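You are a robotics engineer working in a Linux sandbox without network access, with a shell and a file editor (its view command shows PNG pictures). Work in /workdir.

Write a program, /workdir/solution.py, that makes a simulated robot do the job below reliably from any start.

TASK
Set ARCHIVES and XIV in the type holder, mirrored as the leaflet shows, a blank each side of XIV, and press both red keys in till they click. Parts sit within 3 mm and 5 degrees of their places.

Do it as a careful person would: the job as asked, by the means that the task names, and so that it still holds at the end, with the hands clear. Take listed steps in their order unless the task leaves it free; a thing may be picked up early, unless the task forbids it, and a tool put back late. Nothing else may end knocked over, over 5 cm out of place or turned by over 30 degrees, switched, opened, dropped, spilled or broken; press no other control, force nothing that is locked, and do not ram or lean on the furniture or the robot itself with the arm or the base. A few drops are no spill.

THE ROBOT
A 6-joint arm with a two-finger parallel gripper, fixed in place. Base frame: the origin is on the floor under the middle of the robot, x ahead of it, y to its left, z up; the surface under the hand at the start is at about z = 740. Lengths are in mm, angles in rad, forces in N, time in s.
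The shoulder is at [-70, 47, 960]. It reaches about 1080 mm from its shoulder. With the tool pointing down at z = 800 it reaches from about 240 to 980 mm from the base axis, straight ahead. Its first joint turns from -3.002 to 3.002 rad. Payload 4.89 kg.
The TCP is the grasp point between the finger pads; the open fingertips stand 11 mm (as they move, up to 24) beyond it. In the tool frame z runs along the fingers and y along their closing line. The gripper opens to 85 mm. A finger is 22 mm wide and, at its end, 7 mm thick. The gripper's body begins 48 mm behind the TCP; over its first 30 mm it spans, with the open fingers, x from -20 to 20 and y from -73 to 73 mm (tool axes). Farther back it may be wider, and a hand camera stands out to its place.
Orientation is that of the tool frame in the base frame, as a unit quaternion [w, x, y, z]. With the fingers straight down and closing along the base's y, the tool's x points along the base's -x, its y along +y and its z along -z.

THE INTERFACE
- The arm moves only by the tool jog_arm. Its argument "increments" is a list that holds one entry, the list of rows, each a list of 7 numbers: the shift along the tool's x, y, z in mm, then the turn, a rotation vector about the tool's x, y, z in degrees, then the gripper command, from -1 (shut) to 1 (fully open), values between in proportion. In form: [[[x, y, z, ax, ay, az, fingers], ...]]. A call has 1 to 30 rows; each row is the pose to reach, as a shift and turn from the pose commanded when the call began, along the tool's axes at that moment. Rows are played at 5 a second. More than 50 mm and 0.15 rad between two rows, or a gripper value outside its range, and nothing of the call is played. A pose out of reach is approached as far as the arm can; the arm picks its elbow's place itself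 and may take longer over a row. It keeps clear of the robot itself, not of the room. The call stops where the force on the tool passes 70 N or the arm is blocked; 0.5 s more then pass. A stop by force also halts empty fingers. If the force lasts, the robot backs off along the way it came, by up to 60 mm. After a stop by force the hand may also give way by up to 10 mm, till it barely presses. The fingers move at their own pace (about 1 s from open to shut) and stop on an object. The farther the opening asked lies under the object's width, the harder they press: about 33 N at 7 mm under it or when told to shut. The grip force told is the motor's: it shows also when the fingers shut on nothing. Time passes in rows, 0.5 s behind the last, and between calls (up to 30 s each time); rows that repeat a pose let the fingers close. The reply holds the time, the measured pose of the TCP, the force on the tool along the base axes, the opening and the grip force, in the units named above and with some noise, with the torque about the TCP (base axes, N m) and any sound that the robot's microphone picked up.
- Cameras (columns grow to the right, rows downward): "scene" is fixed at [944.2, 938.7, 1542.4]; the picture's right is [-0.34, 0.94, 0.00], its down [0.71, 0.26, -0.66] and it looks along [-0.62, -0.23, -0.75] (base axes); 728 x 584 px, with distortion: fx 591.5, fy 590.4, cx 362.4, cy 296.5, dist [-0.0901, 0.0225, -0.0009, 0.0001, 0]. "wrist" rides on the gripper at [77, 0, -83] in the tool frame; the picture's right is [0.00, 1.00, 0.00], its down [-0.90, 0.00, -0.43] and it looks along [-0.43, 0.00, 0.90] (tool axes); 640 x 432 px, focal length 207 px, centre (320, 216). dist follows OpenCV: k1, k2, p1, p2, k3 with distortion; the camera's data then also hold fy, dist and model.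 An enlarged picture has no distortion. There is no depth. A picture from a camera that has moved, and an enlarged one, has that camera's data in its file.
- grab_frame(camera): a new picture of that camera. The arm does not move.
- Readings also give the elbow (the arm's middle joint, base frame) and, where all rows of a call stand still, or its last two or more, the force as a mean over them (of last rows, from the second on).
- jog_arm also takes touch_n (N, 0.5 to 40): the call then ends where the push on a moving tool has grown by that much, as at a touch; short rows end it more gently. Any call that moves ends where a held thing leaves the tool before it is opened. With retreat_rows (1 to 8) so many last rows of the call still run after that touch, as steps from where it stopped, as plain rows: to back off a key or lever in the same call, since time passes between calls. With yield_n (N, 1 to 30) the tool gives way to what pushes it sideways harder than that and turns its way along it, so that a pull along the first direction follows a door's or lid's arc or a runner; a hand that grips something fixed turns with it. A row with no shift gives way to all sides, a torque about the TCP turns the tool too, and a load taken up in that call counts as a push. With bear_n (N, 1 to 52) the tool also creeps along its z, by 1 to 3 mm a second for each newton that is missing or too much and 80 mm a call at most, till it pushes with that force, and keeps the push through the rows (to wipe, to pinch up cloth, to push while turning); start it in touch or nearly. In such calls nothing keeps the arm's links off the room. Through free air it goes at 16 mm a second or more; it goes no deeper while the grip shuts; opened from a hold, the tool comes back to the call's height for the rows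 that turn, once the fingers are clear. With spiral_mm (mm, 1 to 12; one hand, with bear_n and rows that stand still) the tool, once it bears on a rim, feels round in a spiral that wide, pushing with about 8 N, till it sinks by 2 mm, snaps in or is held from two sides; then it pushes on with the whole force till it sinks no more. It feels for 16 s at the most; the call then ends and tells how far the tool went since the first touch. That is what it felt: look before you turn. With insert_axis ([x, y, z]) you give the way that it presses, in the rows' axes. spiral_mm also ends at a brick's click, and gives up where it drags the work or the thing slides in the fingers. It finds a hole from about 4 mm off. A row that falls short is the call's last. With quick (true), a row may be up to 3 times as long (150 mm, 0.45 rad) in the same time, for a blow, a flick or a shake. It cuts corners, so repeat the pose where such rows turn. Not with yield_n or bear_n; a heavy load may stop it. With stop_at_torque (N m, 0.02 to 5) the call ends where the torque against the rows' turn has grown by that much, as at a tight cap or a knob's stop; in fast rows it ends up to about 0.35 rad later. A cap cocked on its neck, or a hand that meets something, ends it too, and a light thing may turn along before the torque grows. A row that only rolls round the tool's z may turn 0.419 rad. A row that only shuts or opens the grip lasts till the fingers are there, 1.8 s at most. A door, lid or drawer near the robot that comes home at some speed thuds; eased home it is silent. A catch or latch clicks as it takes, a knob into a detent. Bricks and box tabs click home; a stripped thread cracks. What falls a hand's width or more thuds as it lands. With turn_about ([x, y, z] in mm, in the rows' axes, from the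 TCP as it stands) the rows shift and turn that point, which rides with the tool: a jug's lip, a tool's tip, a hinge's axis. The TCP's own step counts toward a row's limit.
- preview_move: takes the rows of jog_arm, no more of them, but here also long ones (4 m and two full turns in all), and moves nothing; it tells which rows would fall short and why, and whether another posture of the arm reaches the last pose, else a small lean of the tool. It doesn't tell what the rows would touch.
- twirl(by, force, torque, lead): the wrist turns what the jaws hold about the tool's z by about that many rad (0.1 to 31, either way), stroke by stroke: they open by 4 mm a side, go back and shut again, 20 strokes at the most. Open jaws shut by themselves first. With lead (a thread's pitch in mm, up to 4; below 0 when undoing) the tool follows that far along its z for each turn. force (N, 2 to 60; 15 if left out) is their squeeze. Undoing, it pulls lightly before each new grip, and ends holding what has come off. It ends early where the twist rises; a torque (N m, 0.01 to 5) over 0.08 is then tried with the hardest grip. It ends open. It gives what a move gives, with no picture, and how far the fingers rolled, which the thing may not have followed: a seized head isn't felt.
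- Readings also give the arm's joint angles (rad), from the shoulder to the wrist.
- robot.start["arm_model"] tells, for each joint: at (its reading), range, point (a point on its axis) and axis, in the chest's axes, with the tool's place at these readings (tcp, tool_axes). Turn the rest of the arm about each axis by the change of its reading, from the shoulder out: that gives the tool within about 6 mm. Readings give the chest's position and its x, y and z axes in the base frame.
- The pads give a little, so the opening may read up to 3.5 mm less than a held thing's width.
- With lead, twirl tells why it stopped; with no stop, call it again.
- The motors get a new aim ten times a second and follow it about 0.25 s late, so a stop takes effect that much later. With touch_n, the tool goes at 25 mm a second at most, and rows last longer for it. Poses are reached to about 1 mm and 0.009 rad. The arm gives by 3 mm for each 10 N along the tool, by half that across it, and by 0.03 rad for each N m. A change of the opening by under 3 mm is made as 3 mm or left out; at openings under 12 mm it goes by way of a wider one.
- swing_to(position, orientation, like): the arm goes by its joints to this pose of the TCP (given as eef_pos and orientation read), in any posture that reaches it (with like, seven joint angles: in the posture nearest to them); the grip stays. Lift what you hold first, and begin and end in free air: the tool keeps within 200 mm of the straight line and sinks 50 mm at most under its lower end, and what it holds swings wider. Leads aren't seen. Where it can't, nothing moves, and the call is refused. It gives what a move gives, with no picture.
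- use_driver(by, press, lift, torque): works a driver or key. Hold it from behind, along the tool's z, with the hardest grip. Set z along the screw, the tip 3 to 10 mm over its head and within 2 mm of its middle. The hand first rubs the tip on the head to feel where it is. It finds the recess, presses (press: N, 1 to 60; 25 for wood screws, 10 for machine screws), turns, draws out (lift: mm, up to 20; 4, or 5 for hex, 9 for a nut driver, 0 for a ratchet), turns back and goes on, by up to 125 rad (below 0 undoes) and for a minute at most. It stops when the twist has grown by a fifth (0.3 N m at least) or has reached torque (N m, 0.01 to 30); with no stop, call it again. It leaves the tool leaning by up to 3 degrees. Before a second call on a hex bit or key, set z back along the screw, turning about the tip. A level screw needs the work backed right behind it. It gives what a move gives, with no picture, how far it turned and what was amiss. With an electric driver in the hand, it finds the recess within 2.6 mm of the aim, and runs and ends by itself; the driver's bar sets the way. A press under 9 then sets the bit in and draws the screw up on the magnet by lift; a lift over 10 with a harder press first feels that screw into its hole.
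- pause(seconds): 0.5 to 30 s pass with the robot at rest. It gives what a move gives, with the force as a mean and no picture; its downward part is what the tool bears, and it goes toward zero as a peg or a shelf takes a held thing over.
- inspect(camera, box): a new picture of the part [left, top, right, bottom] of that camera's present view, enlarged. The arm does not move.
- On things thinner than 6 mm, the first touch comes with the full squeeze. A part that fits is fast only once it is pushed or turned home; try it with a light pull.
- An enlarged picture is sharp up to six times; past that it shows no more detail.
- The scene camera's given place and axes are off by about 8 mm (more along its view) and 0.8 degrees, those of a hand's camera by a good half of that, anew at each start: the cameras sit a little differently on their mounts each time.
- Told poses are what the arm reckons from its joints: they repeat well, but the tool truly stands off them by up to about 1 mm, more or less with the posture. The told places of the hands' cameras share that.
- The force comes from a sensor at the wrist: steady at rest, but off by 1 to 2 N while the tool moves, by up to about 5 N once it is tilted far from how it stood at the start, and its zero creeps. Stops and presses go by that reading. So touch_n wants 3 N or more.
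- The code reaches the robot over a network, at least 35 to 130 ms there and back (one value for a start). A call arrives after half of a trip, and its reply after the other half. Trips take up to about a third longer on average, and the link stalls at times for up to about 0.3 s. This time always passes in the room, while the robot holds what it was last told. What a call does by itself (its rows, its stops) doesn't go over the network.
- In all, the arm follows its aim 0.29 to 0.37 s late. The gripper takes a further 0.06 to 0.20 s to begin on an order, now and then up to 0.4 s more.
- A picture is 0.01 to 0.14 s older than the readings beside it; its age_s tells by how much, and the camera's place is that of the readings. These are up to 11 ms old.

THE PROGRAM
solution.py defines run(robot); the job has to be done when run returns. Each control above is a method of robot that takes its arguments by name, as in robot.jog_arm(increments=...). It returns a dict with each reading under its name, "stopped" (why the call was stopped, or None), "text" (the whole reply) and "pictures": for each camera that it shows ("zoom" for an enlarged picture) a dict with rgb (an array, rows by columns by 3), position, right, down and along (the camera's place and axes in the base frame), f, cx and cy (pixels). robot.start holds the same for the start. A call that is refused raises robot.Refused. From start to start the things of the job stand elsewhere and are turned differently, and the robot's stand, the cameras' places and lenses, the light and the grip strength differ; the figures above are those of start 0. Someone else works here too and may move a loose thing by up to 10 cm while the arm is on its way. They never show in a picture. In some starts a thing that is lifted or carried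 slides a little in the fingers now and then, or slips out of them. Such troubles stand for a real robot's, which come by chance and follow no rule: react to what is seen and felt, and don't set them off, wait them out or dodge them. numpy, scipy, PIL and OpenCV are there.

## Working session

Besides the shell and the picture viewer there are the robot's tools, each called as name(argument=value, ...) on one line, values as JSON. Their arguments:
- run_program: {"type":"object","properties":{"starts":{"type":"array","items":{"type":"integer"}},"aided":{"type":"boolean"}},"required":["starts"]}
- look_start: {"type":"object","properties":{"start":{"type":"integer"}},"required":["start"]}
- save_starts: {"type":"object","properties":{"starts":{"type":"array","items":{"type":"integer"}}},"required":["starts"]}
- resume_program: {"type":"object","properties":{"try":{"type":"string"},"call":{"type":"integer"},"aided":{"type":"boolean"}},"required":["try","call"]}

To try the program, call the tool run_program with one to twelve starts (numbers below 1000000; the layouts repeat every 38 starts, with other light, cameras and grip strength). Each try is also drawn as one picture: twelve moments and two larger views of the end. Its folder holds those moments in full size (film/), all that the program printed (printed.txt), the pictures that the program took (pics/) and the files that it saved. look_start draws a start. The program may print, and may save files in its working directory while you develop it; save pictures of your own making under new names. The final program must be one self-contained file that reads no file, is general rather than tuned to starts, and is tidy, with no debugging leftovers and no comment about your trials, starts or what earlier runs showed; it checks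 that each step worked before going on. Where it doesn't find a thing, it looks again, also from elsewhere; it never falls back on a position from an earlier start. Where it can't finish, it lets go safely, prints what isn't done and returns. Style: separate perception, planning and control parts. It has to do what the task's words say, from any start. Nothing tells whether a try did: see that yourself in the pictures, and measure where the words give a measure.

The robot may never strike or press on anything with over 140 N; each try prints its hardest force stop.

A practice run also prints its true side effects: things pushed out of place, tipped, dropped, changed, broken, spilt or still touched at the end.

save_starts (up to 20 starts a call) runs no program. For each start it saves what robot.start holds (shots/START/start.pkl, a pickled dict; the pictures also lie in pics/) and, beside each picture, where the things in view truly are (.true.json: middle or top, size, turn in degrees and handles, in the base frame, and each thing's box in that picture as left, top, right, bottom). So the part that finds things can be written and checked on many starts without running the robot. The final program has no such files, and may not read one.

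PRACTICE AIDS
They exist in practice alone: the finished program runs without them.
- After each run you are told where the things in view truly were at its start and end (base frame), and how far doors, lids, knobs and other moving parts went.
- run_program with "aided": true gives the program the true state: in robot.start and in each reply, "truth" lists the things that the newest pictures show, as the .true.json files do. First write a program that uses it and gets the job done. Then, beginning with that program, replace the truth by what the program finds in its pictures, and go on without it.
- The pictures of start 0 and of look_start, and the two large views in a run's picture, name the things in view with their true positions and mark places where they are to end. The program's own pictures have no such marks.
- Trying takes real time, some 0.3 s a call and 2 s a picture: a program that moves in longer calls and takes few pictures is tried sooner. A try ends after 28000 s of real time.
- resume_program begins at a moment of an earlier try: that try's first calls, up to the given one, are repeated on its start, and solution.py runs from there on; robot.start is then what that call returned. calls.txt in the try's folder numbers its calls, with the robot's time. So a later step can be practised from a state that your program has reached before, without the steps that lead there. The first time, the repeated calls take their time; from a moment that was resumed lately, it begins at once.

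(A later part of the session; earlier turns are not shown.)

View /workdir/dev/m.png

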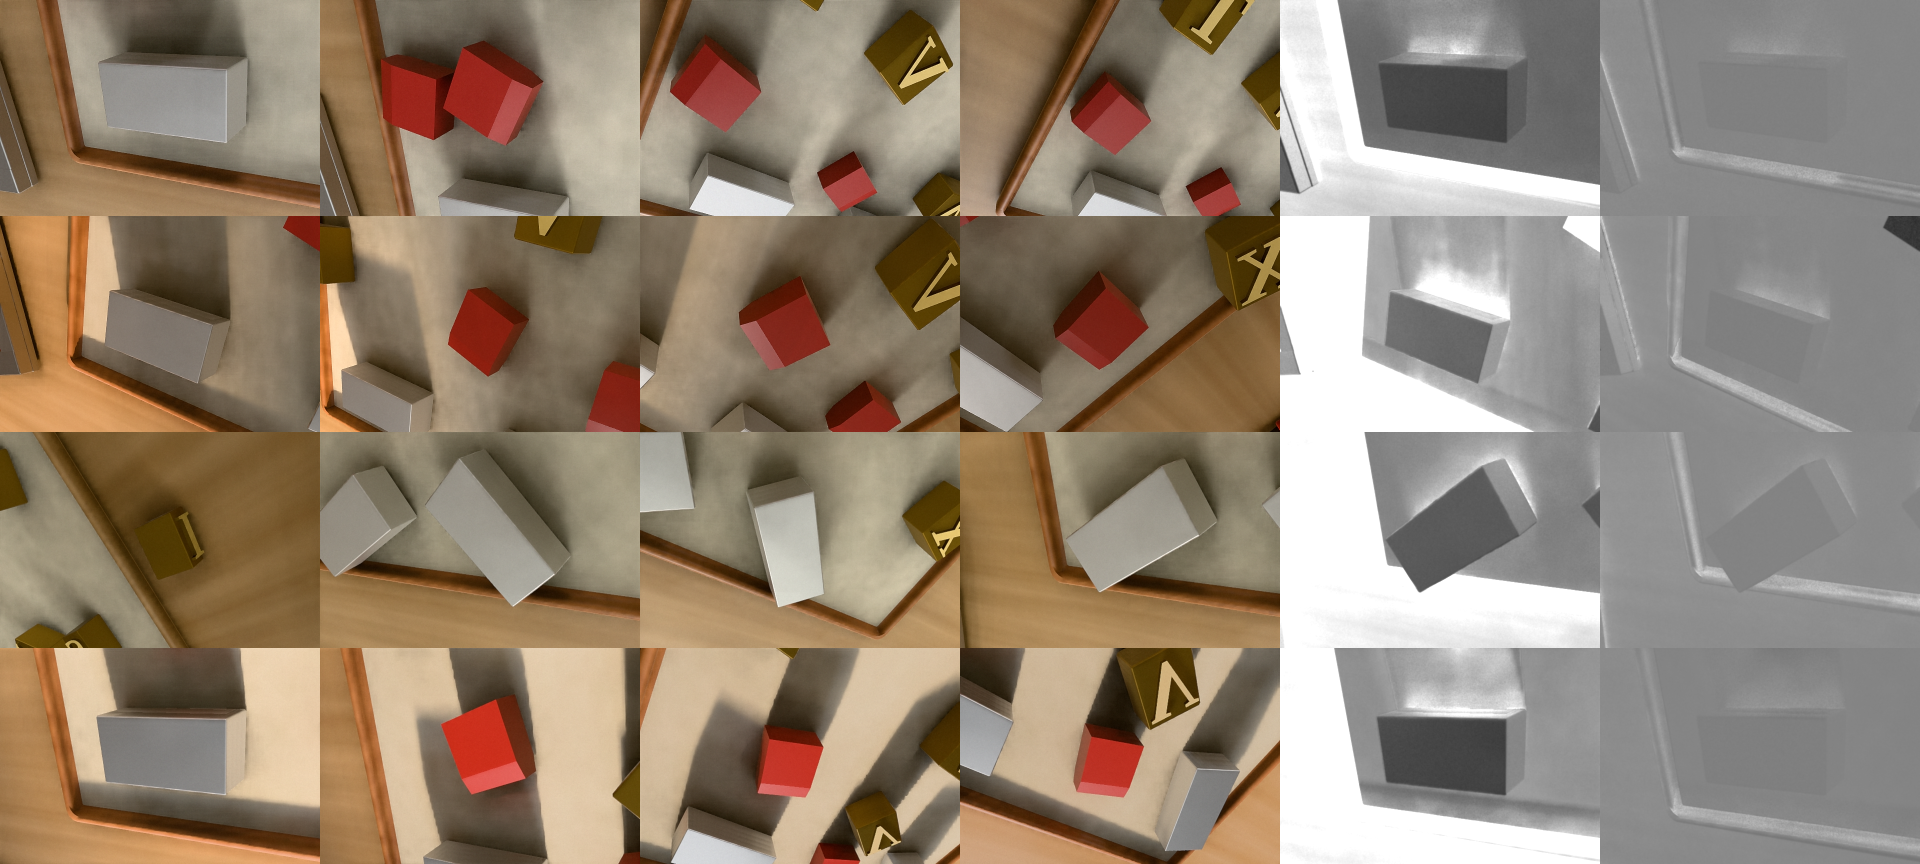

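```bash
cd /workdir && ls -la . dev dev/src runs | head -100 && wc -l dev/src/*.py
```

```text
.:
total 88
drwxr-xr-x  7 agent agent  4096 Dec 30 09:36 .
drwxr-xr-x 22 root  root   4096 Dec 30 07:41 ..
drwxr-xr-x  4 agent agent  4096 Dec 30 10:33 dev
drwxr-xr-x  2 agent agent  4096 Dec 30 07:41 pics
drwxr-xr-x 21 agent agent  4096 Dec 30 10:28 runs
drwxr-xr-x 25 agent agent  4096 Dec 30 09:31 shots
-rw-r--r--  1 agent agent 59828 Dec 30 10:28 solution.py
drwxr-xr-x  3 agent agent  4096 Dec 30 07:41 start0

dev:
total 5392
drwxr-xr-x 4 agent agent    4096 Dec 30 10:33 .
drwxr-xr-x 7 agent agent    4096 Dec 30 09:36 ..
drwxr-xr-x 2 agent agent    4096 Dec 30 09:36 __pycache__
-rw-r--r-- 1 agent agent    3418 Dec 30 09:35 base.py
-rw-r--r-- 1 agent agent    8802 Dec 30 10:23 bench.pkl
-rw-r--r-- 1 agent agent     441 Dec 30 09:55 build.py
-rw-r--r-- 1 agent agent     869 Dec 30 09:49 chroma.py
-rw-r--r-- 1 agent agent    3061 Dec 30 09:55 glyph_block.txt
-rw-r--r-- 1 agent agent    6864 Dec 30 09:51 glyphs.pkl
-rw-r--r-- 1 agent agent    2553 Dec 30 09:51 glyphs.py
-rw-r--r-- 1 agent agent     264 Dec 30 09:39 he0.npy
-rw-r--r-- 1 agent agent 2434804 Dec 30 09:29 leaf.png
-rw-r--r-- 1 agent agent     747 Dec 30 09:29 leaf.py
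-rw-r--r-- 1 agent agent   65479 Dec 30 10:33 lib.py
-rw-r--r-- 1 agent agent 2007495 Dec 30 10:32 m.png
-rw-r--r-- 1 agent agent  861978 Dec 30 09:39 m2.png
-rw-r--r-- 1 agent agent    2978 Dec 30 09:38 meas.py
-rw-r--r-- 1 agent agent    1371 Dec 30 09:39 meas2.py
-rw-r--r-- 1 agent agent     620 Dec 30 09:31 mont.py
-rw-r--r-- 1 agent agent    5102 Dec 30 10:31 mounts.pkl
drwxr-xr-x 2 agent agent    4096 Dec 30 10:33 src
-rw-r--r-- 1 agent agent    1338 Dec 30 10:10 t_bench.py
-rw-r--r-- 1 agent agent     902 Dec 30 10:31 t_cal.py
-rw-r--r-- 1 agent agent    1130 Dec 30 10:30 t_cal2.py
-rw-r--r-- 1 agent agent    1090 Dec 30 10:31 t_col.py
-rw-r--r-- 1 agent agent    1231 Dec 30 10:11 t_leaf.py
-rw-r--r-- 1 agent agent    2031 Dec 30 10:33 t_parts.py
-rw-r--r-- 1 agent agent    1537 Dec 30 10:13 t_plan.py
-rw-r--r-- 1 agent agent     326 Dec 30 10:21 t_prof.py
-rw-r--r-- 1 agent agent    1241 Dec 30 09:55 t_scene.py
-rw-r--r-- 1 agent agent    1113 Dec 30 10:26 t_why.py
-rw-r--r-- 1 agent agent    1031 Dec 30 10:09 util.py
-rw-r--r-- 1 agent agent    2975 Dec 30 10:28 x_data.py
-rw-r--r-- 1 agent agent     787 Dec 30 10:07 x_log.py
-rw-r--r-- 1 agent agent     707 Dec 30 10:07 x_over.py

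dev/src:
total 88
drwxr-xr-x 2 agent agent  4096 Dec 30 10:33 .
drwxr-xr-x 4 agent agent  4096 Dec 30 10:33 ..
-rw-r--r-- 1 agent agent  9349 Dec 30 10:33 a_model.py
-rw-r--r-- 1 agent agent 13599 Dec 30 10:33 b_view.py
-rw-r--r-- 1 agent agent  8786 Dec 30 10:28 c_scene.py
-rw-r--r-- 1 agent agent  8408 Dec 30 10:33 d_parts.py
-rw-r--r-- 1 agent agent 11033 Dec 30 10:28 e_arm.py
-rw-r--r-- 1 agent agent  7058 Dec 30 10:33 f_grasp.py
-rw-r--r-- 1 agent agent  4194 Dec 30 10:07 g_control.py

runs:
total 84
drwxr-xr-x 21 agent agent 4096 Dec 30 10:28 .
drwxr-xr-x  7 agent agent 4096 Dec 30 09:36 ..
drwxr-xr-x  3 agent agent 4096 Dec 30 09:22 002_start1
drwxr-xr-x  4 agent agent 4096 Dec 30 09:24 003_start0
drwxr-xr-x  4 agent agent 4096 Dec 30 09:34 005_start0
drwxr-xr-x  4 agent agent 4096 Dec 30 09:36 006_start0
drwxr-xr-x  4 agent agent 4096 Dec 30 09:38 007_start0
drwxr-xr-x  4 agent agent 4096 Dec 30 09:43 008_start0
drwxr-xr-x  3 agent agent 4096 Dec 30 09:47 009_start0
drwxr-xr-x  4 agent agent 4096 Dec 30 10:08 010_start1
drwxr-xr-x  4 agent agent 4096 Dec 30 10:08 010_start12
drwxr-xr-x  4 agent agent 4096 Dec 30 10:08 010_start16
drwxr-xr-x  4 agent agent 4096 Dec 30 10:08 010_start18
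drwxr-xr-x  4 agent agent 4096 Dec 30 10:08 010_start22
drwxr-xr-x  4 agent agent 4096 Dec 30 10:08 010_start23
drwxr-xr-x  4 agent agent 4096 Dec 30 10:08 010_start24
drwxr-xr-x  4 agent agent 4096 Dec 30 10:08 010_start4
drwxr-xr-x  4 agent agent 4096 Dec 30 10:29 011_start1
drwxr-xr-x  4 agent agent 4096 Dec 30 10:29 011_start12
drwxr-xr-x  4 agent agent 4096 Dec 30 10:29 011_start18
drwxr-xr-x  4 agent agent 4096 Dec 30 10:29 011_start4
  250 dev/src/a_model.py
  298 dev/src/b_view.py
  166 dev/src/c_scene.py
  168 dev/src/d_parts.py
  219 dev/src/e_arm.py
  141 dev/src/f_grasp.py
   87 dev/src/g_control.py
 1329 total
```

```bash
cd /workdir && cat dev/src/a_model.py dev/src/b_view.py
```

```text
"""Set ARCHIVES and XIV in the type holder, mirrored, and lock both lines with the red keys.

Parts of this file: models of the things, geometry, perception, planning, control, and the job.
Lengths are in mm and angles in rad; a pose is a 4x4 matrix, in the base frame unless named.
"""
import itertools
from dataclasses import dataclass, field
from functools import lru_cache

import cv2
import numpy as np
from scipy import ndimage, optimize, spatial
from scipy.spatial.transform import Rotation

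# =================================================================================================
# Models of the things
# =================================================================================================

TABLE_Z = 740.0

# The holder's frame lies in the middle of its top: x runs from the red seats along the channels,
# y points to the side marked HEAD.
HOLDER_SIZE = np.array([208.0, 106.8, 18.0])
CHANNEL_Y = (24.4, -24.4)
CHANNEL_LENGTH, CHANNEL_WIDTH, CHANNEL_DEPTH = 179.4, 26.6, 10.0
SEAT_LENGTH = 16.0

TRAY_SIZE = np.array([232.0, 182.0, 10.0])
TRAY_RIM, TRAY_FLOOR = 7.0, 5.0
HAMPER_SIZE, CLOTH_BULGE = (170.0, 210.0, 90.0), 40.0

# The leaflet's sheet and its darker patches: left, top, right, bottom, grey level.
LEAFLET_SIZE, LEAFLET_SLOPE = (420.0, 300.0), np.radians(61)
LEAFLET_PRINT = [(12, 7, 188, 26, .55), (14, 81, 138, 141, .55), (150, 83, 273, 142, .8),
                 (168, 79, 264, 98, .4), (285, 80, 407, 140, .8), (334, 102, 368, 120, .4),
                 (59, 213, 144, 293, .8), (70, 204, 84, 269, .3), (151, 200, 274, 260, .55),
                 (160, 204, 266, 221, .35), (287, 203, 409, 266, .52), (295, 213, 401, 228, .35),
                 (283, 163, 409, 176, .6)]

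# A part's frame lies in its middle and is the holder's when the part is set: x along the line,
# y to the head of the glyph, z up. O and T are spare letters that stay where they are.
LETTER_WIDTH = dict(A=23.2, R=23.7, C=19.7, H=24.6, I=12.1, V=22.6, E=20.2, S=15.8, X=22.9,
                    O=22.1, T=21.3)
SIZE = {letter: np.array([width, 25.3, 23.0]) for letter, width in LETTER_WIDTH.items()}
SIZE.update(blank=np.array([52.2, 25.3, 19.5]), key=np.array([15.0, 25.0, 28.0]))
RELIEF = 2.0
KEY_NOSE_LENGTH, KEY_NOSE_WIDTH = 7.0, 10.0
SAME_BOTH_WAYS = ("I", "blank", "key")

# Each line from the closed end of its channel to the red seat, as the leaflet shows.
LINES = (("A", "R", "C", "H", "I", "V", "E", "S", "key"), ("blank", "X", "I", "V", "blank", "key"))

@GLYPHS@

# The hand, in the tool frame.
PAD_WIDTH, PAD_THICKNESS, PAD_LENGTH, FULL_GAP = 22.0, 7.5, 37.0, 85.0
CAMERA_PLACE = (77.0, 0.0, -83.0)
CAMERA_PITCH = np.radians(25.45)


def fingertip_z(gap):
    """How far the fingertips stand beyond the TCP; the fingers swing on 57.5 mm links."""
    return np.sqrt(57.5 ** 2 - (gap / 2 - 5.7) ** 2) - 33.0


def glyph_outlines(letter):
    """The glyph's outlines in mm, each running with the raised face on its left."""
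    return [np.array([pair.split(",") for pair in outline.split()], float) / 10
            for outline in GLYPHS[letter].split("|")]


# =================================================================================================
# Geometry
# =================================================================================================

UP = np.array([0.0, 0.0, 1.0])


def pose_of(position=(0, 0, 0), rotation=None):
    pose = np.eye(4)
    pose[:3, 3] = position
    if rotation is not None:
        pose[:3, :3] = rotation
    return pose


def rotation_by(vector):
    return Rotation.from_rotvec(vector).as_matrix()


def level_pose(position, yaw):
    return pose_of(position, rotation_by(yaw * UP))


def yaw_of(pose):
    return np.arctan2(pose[1, 0], pose[0, 0])


def inverse(pose):
    return np.linalg.inv(pose)


def apply(pose, points):
    return np.asarray(points, float) @ pose[:3, :3].T + pose[:3, 3]


def shifted(pose, shift):
    """The pose (or stack of poses) moved by a shift along the base axes."""
    moved = pose.copy()
    moved[..., :3, 3] += shift
    return moved


def nudged(pose, twist):
    """The pose shifted by twist[:3] and turned about its own origin by twist[3:]."""
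    return pose_of(pose[:3, 3] + twist[:3], rotation_by(twist[3:]) @ pose[:3, :3])


def offset(pose, other):
    """Distance and angle between two poses."""
    turn = Rotation.from_matrix(pose[:3, :3].T @ other[:3, :3])
    return np.linalg.norm(pose[:3, 3] - other[:3, 3]), turn.magnitude()


def unit(vectors):
    return vectors / np.maximum(np.linalg.norm(vectors, axis=-1, keepdims=True), 1e-9)


def dot(one, other):
    return (one * other).sum(axis=-1)


def grid(half_x, half_y, step):
    """Points of the plane z = 0 round the origin, as an array of rows (y) by columns (x)."""
    xs, ys = (np.arange(-round(half / step), round(half / step) + 1) * step
              for half in (half_x, half_y))
    x, y = np.meshgrid(xs, ys)
    return np.stack([x, y, np.zeros_like(x)], axis=-1)


def in_rectangle(points, half_x, half_y):
    return (abs(points[..., 0]) <= half_x) & (abs(points[..., 1]) <= half_y)


@dataclass
class Box:
    pose: np.ndarray
    half: np.ndarray

    def corners(self):
        return apply(self.pose, list(itertools.product(*[(-h, h) for h in self.half])))

    def local(self, points):
        """Points in the box's frame, as three rows: x, y and z."""
        axes = self.pose[:3, :3].T
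        return axes @ points.reshape(-1, 3).T - axes @ self.pose[:3, 3:]

    def distance(self, points):
        """Distance of points from the box; negative inside."""
        x, y, z = abs(self.local(points)) - self.half[:, None]
        outside = np.sqrt(np.maximum(x, 0) ** 2 + np.maximum(y, 0) ** 2 + np.maximum(z, 0) ** 2)
        return (outside + np.minimum(np.maximum(np.maximum(x, y), z), 0)).reshape(points.shape[:-1])

    def hides(self, eye, points):
        """Whether the box lies between the eye and each point."""
        start, half = self.local(eye), self.half[:, None]
        ray = self.local(points) - start
        ray[abs(ray) < 1e-9] = 1e-9
        one, other = (-half - start) / ray, (half - start) / ray
        enter, leave = np.minimum(one, other).max(axis=0), np.maximum(one, other).min(axis=0)
        return ((enter < leave) & (enter < 1) & (leave > 0)).reshape(points.shape[:-1])

    def grown(self, margin):
        return Box(self.pose, self.half + margin)


def box_between(pose, low, high):
    """The box with these opposite corners in the frame of the pose."""
    low, high = np.array(low, float), np.array(high, float)
    return Box(pose @ pose_of((low + high) / 2), abs(high - low) / 2)


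@dataclass(eq=False)
class Part:
    """A letter, blank or key where it was last seen."""
    kind: str
    pose: np.ndarray
    score: float = 0.0

    @property
    def position(self):
        return self.pose[:3, 3]

    def box(self):
        return Box(self.pose, SIZE[self.kind] / 2)


def half_height(kind, rotation):
    """Height of a part's middle over its lowest corner."""
    return abs(rotation[2, :3]) @ SIZE[kind] / 2


def resting_rotations():
    """The rotations with which a part lies on each of its faces, upright first."""
    return [rotation_by(np.multiply(turn, np.pi / 2))
            for turn in ((0, 0, 0), (0, 1, 0), (0, -1, 0), (1, 0, 0), (-1, 0, 0), (2, 0, 0))]


def resting_pose(kind, rotation, point, floor):
    return pose_of((*point[:2], floor + half_height(kind, rotation)), rotation)


def holder_boxes(holder):
    """The holder's floor and walls."""
    x, y, height = HOLDER_SIZE / [2, 2, 1]
    end, (head, foot), side = CHANNEL_LENGTH / 2, CHANNEL_Y, CHANNEL_WIDTH / 2
    spans = [(-x, head + side, x, y), (-x, foot + side, x, head - side), (-x, -y, x, foot - side),
             (-x, -y, -end, y), (end, -y, x, y)]
    return ([box_between(holder, (-x, -y, -height), (x, y, -CHANNEL_DEPTH))]
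            + [box_between(holder, (x0, y0, -height), (x1, y1, 0)) for x0, y0, x1, y1 in spans])


def tray_boxes(tray):
    """A tray's floor and rims; its frame lies in the middle of its underside."""
    x, y, height = TRAY_SIZE / [2, 2, 1]
    spans = [(-x, -y, x, TRAY_RIM - y), (-x, y - TRAY_RIM, x, y),
             (-x, -y, TRAY_RIM - x, y), (x - TRAY_RIM, -y, x, y)]
    return ([box_between(tray, (-x, -y, 0), (x, y, TRAY_FLOOR))]
            + [box_between(tray, (x0, y0, 0), (x1, y1, height)) for x0, y0, x1, y1 in spans])


def sheet_pose(leaflet):
    """The frame of the leaflet's sheet, from that of the middle of its lower edge."""
    return leaflet @ pose_of(rotation=rotation_by([LEAFLET_SLOPE, 0, 0]))


def leaflet_boxes(leaflet):
    """The leaflet's sheet, and the space under it that its stand takes."""
    width, height = LEAFLET_SIZE
    return [box_between(sheet_pose(leaflet), (-width / 2, 0, -6), (width / 2, height + 10, 0)),
            box_between(leaflet, (-width / 2, 80, 0), (width / 2, 230, 120))]


def place_in_line(line, index):
    """Where a part belongs in the holder's frame; the line's play is shared out evenly."""
    kinds = LINES[line]
    widths = [SIZE[kind][0] for kind in kinds]
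    play = (CHANNEL_LENGTH - sum(widths)) / (len(kinds) + 1)
    x = CHANNEL_LENGTH / 2 - sum(widths[:index]) - widths[index] / 2 - play * (index + 1)
    return pose_of((x, CHANNEL_Y[line], SIZE[kinds[index]][2] / 2 - CHANNEL_DEPTH))


# =================================================================================================
# Perception: pictures and edge fitting
# =================================================================================================

class View:
    """A picture with its camera's pose, its colour maps and what of the hand stands in it."""

    def __init__(self, picture, camera=None, hand=()):
        axes = np.column_stack([picture["right"], picture["down"], picture["along"]])
        told = pose_of(picture["position"], Rotation.from_matrix(axes).as_matrix())
        self.camera = told if camera is None else camera
        self.hand = list(hand)
        self.focal = np.array([picture["f"], picture.get("fy", picture["f"])], float)
        self.centre = np.array([picture["cx"], picture["cy"]], float) - 0.5
        self.radial = np.array(picture.get("dist", np.zeros(5)), float)[:2]
        rgb = cv2.GaussianBlur(np.asarray(picture["rgb"], np.float32), (0, 0), 0.7)
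        self.size = np.array(rgb.shape[1::-1])
        self.lab = cv2.cvtColor(rgb / 255, cv2.COLOR_RGB2Lab) * np.float32([1, 1.5, 1.5])
        red, green, blue = np.log(rgb + 8).transpose(2, 0, 1)
        # Ratios of the colours hardly change in a shadow. Warmth grows from steel over felt to
        # wood; tint is high on brass and low on red.
        self.light = np.ascontiguousarray(green)
        self.warmth = red - blue
        self.tint = 2 * green - red - blue

    @property
    def eye(self):
        return self.camera[:3, 3]

    def project(self, points):
        local = (points - self.eye) @ self.camera[:3, :3]
        depth = local[..., 2:]
        flat = np.where(depth > 1, local[..., :2] / np.maximum(depth, 1), 1e3)
        if self.radial.any():
            square = np.minimum((flat ** 2).sum(axis=-1, keepdims=True), 1.5)
            flat = flat * (1 + self.radial[0] * square + self.radial[1] * square ** 2)
        return flat * self.focal + self.centre

    def rays(self):
        """The direction in which each pixel looks, but for distortion."""
        pixels = np.stack(np.meshgrid(*map(np.arange, self.size)), axis=-1)
        flat = (pixels - self.centre) / self.focal
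        return np.concatenate([flat, np.ones_like(flat[..., :1])], axis=-1) @ self.camera[:3, :3].T

    def along_ray(self, points, z):
        """Where the lines of sight through some points reach a height."""
        rays = points - self.eye
        return self.eye + rays * (z - self.eye[2]) / rays[..., 2:]

    def middle_at(self, z):
        """The point at a height that shows in the middle of the picture."""
        flat = (self.size / 2 - self.centre) / self.focal
        return self.along_ray(apply(self.camera, (*flat, 1)), z)

    def pixels_per_mm(self, point):
        return self.focal[0] / max((point - self.eye) @ self.camera[:3, 2], 1)

    def shows(self, points, blockers=(), border=2):
        """Whether each point lies in the picture and is hidden by neither hand nor blockers."""
        pixels = self.project(points)
        shown = ((pixels >= border) & (pixels <= self.size - 1 - border)).all(axis=-1)
        for box in itertools.chain(self.hand, blockers):
            shown &= ~box.hides(self.eye, points)
        return shown

    def sample(self, image, points):
        """The values of one of the maps at a 2-D array of points."""
        return sample_pixels(image, self.project(points))


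def sample_pixels(image, pixels):
    pixels = np.clip(pixels, -1e4, 1e4).astype(np.float32)
    return cv2.remap(image, pixels, None, cv2.INTER_LINEAR, borderMode=cv2.BORDER_REPLICATE)


def hand_boxes(tool, gap):
    """Boxes round the fingers and the gripper's body."""
    tip, inner = fingertip_z(gap), gap / 2
    boxes = [box_between(tool, (-24, -75, -48), (24, 75, -110))]
    for side in (-1, 1):
        boxes += [box_between(tool, (-12, side * (inner + .6), tip + .8),
                              (12, side * (inner + 9), tip - 20)),
                  box_between(tool, (-12, side * (inner + .6), tip - 10),
                              (12, side * (inner + 17), tip - 40)),
                  box_between(tool, (-21, side * (inner - 2), tip - 34),
                              (21, side * max(inner + 40, 66), -60))]
    return boxes


@dataclass
class Edges:
    """Points on a model's edges, with the edge's direction and the normals of its two faces."""
    points: np.ndarray
    along: np.ndarray
    faces: np.ndarray
    glyph: np.ndarray


def edges_from(segments, spacing):
    """Edges from segments (start, end, normal of one face, of the other, belongs to a glyph)."""
    rows = []
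    for start, end, one, other, glyph in segments:
        start, end = np.array(start, float), np.array(end, float)
        length = np.linalg.norm(end - start)
        count = int(round(length / spacing - (0 if glyph else 0.5)))
        rows += [(start + (end - start) * (i + 0.5) / count, (end - start) / length,
                  (one, other), glyph) for i in range(count)]
    return Edges(*(np.array(column) for column in zip(*rows)))


def flat_outline(corners, z, glyph=False):
    """Segments round a level polygon that is seen from above."""
    return [((*a, z), (*b, z), UP, UP, glyph) for a, b in zip(corners, np.roll(corners, -1, 0))]


def rectangle(half_x, half_y, y=0.0):
    return np.array([(-half_x, -half_y), (half_x, -half_y), (half_x, half_y),
                     (-half_x, half_y)]) + (0, y)


def body_profile(kind):
    """The x-z outline of a part's body, anticlockwise; the body is this drawn out along y."""
    x, _, z = SIZE[kind] / 2
    if kind == "key":
        nose, shoulder = KEY_NOSE_WIDTH / 2, KEY_NOSE_LENGTH - z
        return np.array([(-nose, -z), (nose, -z), (x, shoulder), (x, z), (-x, z), (-x, shoulder)])
    top = z - RELIEF if kind in GLYPHS else z
    return np.array([(-x, -z), (x, -z), (x, top), (-x, top)])


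def body_corners(kind):
    return np.array([(x, side * SIZE[kind][1] / 2, z)
                     for x, z in body_profile(kind) for side in (-1, 1)])


@lru_cache(None)
def part_edges(kind):
    profile, y = body_profile(kind), SIZE[kind][1] / 2
    following = np.roll(profile, -1, 0)
    normals = unit(np.array([(dz, 0, -dx) for dx, dz in following - profile]))
    segments = []
    for i, ((x0, z0), (x1, z1)) in enumerate(zip(profile, following)):
        segments.append(((x0, -y, z0), (x0, y, z0), normals[i - 1], normals[i], False))
        segments += [((x0, side * y, z0), (x1, side * y, z1), normals[i], (0, side, 0), False)
                     for side in (-1, 1)]
    if kind in GLYPHS:
        for outline in glyph_outlines(kind):
            segments += flat_outline(outline, SIZE[kind][2] / 2, glyph=True)
    return edges_from(segments, 1.6)


@lru_cache(None)
def holder_edges():
    bevel = 0.4
    segments = flat_outline(rectangle(*HOLDER_SIZE[:2] / 2 - bevel / 2), 0)
    for y in CHANNEL_Y:
        segments += flat_outline(
            rectangle(CHANNEL_LENGTH / 2 + bevel, CHANNEL_WIDTH / 2 + bevel, y), 0)
    return edges_from(segments, 3.0)


@lru_cache(None)
def tray_edges():
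    return edges_from(flat_outline(rectangle(*TRAY_SIZE[:2] / 2 - TRAY_RIM), TRAY_FLOOR + 1), 6.0)


@dataclass
class Matches:
    """Where one view shows a model's edge points: pixel, normal there, and the edge's contrast."""
    view: View
    index: np.ndarray
    pixels: np.ndarray
    normals: np.ndarray
    contrast: np.ndarray
    scale: float

    def misses(self, edges, pose):
        """Distances in mm from the model's edge points to the edges found."""
        projected = self.view.project(apply(pose, edges.points[self.index]))
        return ((projected - self.pixels) * self.normals).sum(axis=1) / self.scale

    def weights(self):
        return np.clip(self.contrast / 2.5, 0, 1) ** 2


def match_edges(edges, pose, view, reach, blockers=()):
    """Look across each visible edge point, up to `reach` mm, for the strongest change of colour."""
    points = apply(pose, edges.points)
    facing = np.einsum("nfk,nk->nf", edges.faces @ pose[:3, :3].T, unit(view.eye - points))
    grazing = (facing.min(axis=1) > 0) & (facing.min(axis=1) < 0.2)
    index = np.flatnonzero((facing.max(axis=1) > 0.05) & ~grazing & view.shows(points, blockers, 4))
    if len(index) < 4:
        return None
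    points = points[index]
    scale = view.pixels_per_mm(points.mean(axis=0))
    pixels = view.project(points)
    along = unit(view.project(points + edges.along[index] @ pose[:3, :3].T) - pixels)
    normals = np.column_stack([-along[:, 1], along[:, 0]])
    span = max(reach * scale, 2.0)
    steps = np.arange(-np.ceil(2 * span) - 7, np.ceil(2 * span) + 8) / 2
    across = pixels[:, None] + steps[:, None] * normals[:, None]
    profile = sum(sample_pixels(view.lab, across + k * along[:, None]) for k in (-1.5, 0, 1.5)) / 3
    slope = 2 * ndimage.gaussian_filter1d(profile, 0.8, axis=1, order=1, mode="nearest")
    strength = np.linalg.norm(slope, axis=2)
    glyph = edges.glyph[index]
    strength[glyph] *= slope[glyph, :, 0] < 0
    # Smoothing again makes one edge of the two flanks of a thin highlight on a bevel.
    strength = ndimage.gaussian_filter1d(strength, 3.0, axis=1, mode="nearest")
    best = (strength * np.exp(-0.5 * (steps / span) ** 2))[:, 6:-6].argmax(axis=1) + 6
    before, peak, after = (strength[np.arange(len(index)), best + k] for k in (-1, 0, 1))
    fine = np.clip((after - before) / np.maximum(2 * (2 * peak - before - after), 1e-6), -1.5, 1.5)
    found = pixels + (steps[best] + fine / 2)[:, None] * normals
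    return Matches(view, index, found, normals, peak, scale)


def freedoms(shifts, turns=(), axes=np.eye(3)):
    """Twists that a fit may use, from (axis number, spread) pairs; turns in degrees."""
    return np.array([np.r_[axes[:, axis] * spread, 0, 0, 0] for axis, spread in shifts]
                    + [np.r_[0, 0, 0, axes[:, axis] * np.radians(spread)] for axis, spread in turns])


FLAT = freedoms([(0, 20), (1, 20)], [(2, 20)])
LEVEL = freedoms([(0, 20), (1, 20), (2, 4)], [(2, 20)])
FREE = freedoms([(0, 20), (1, 20), (2, 10)], [(0, 15), (1, 15), (2, 20)])


def fit_pose(edges, pose, views, free, reaches, blockers=()):
    """Move a model along the twists `free` till its edges lie on those of the views.

    Gives the pose and the share of the visible edge points that found an edge in their place.
    """
    amounts, matches = np.zeros(len(free)), []

    def misses(trial):
        moved = nudged(pose, trial @ free)
        return np.concatenate([match.misses(edges, moved) for match in matches])

    for reach in reaches:
        current = nudged(pose, amounts @ free)
        matches = [match for view in views
                   if (match := match_edges(edges, current, view, reach, blockers))]
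        if not matches:
            return pose, 0.0
        contrast = np.concatenate([match.weights() for match in matches])
        blur = np.concatenate([np.full(len(match.index), 1 / match.scale) for match in matches])
        tolerance = np.maximum(reach / 3, 0.6 * blur)
        miss = misses(amounts)
        jacobian = np.column_stack([(misses(amounts + 0.01 * step) - miss) / 0.01
                                    for step in np.eye(len(free))])
        change = np.zeros(len(free))
        for _ in range(6):
            left = miss + jacobian @ change
            weight = contrast / (1 + (left / tolerance) ** 2) ** 2 / (2 * tolerance) ** 2
            change = -np.linalg.solve(jacobian.T * weight @ jacobian + np.eye(len(free)),
                                      jacobian.T @ (weight * miss) + amounts)
        amounts = amounts + change
    hit = abs(misses(amounts)) < np.maximum(0.45, blur)
    return nudged(pose, amounts @ free), float(np.mean(hit * np.minimum(4 * contrast, 1)))


def edge_evidence(edges, pose, views, blockers=()):
    """The count of visible edge points that lie on an edge, less a part of those that do not."""
    matches = [match for view in views if (match := match_edges(edges, pose, view, 1.0, blockers))]
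    return sum((np.exp(-(match.misses(edges, pose) / 0.5) ** 2) * np.minimum(match.contrast, 1)
                - 0.35).sum() for match in matches)


def calibrate_mount(mount, holder, views):
    """Fit the hand camera's mount and the holder's pose to views from all round.

    Gives both, and the median miss of the holder's edges; the views get the new mount.
    """
    edges = holder_edges()
    spread = np.r_[np.full(3, 3.5), np.radians([.4, .4, .4]), 30, 30, 0.5, np.radians(20)]

    def unpack(amounts):
        values = amounts * spread
        fitted = nudged(mount, values[:6])
        for view in views:
            view.camera = view.tool @ fitted
        return fitted, nudged(holder, np.r_[values[6:9], 0, 0, values[9]])

    def misses(amounts):
        pose = unpack(amounts)[1]
        miss = np.concatenate([match.misses(edges, pose) * match.weights() for match in matches])
        return np.r_[miss / (1 + (miss / 0.5) ** 2) ** 0.25, 1.5 * amounts]

    # The fit starts from the edges that each view shows by itself, whatever the mount's error.
    amounts = np.zeros(len(spread))
    starts = [fit_pose(edges, holder, [view], LEVEL, (10, 7, 5, 3, 2))[0] for view in views]
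    for reach in (2.0, 2.0, 1.5, 1.0):
        matches = [match for view, start in zip(views, starts)
                   if (match := match_edges(edges, start, view, reach))]
        amounts = optimize.least_squares(misses, amounts).x
        starts = [unpack(amounts)[1]] * len(views)
    return (*unpack(amounts), float(np.median(abs(misses(amounts)))))
```

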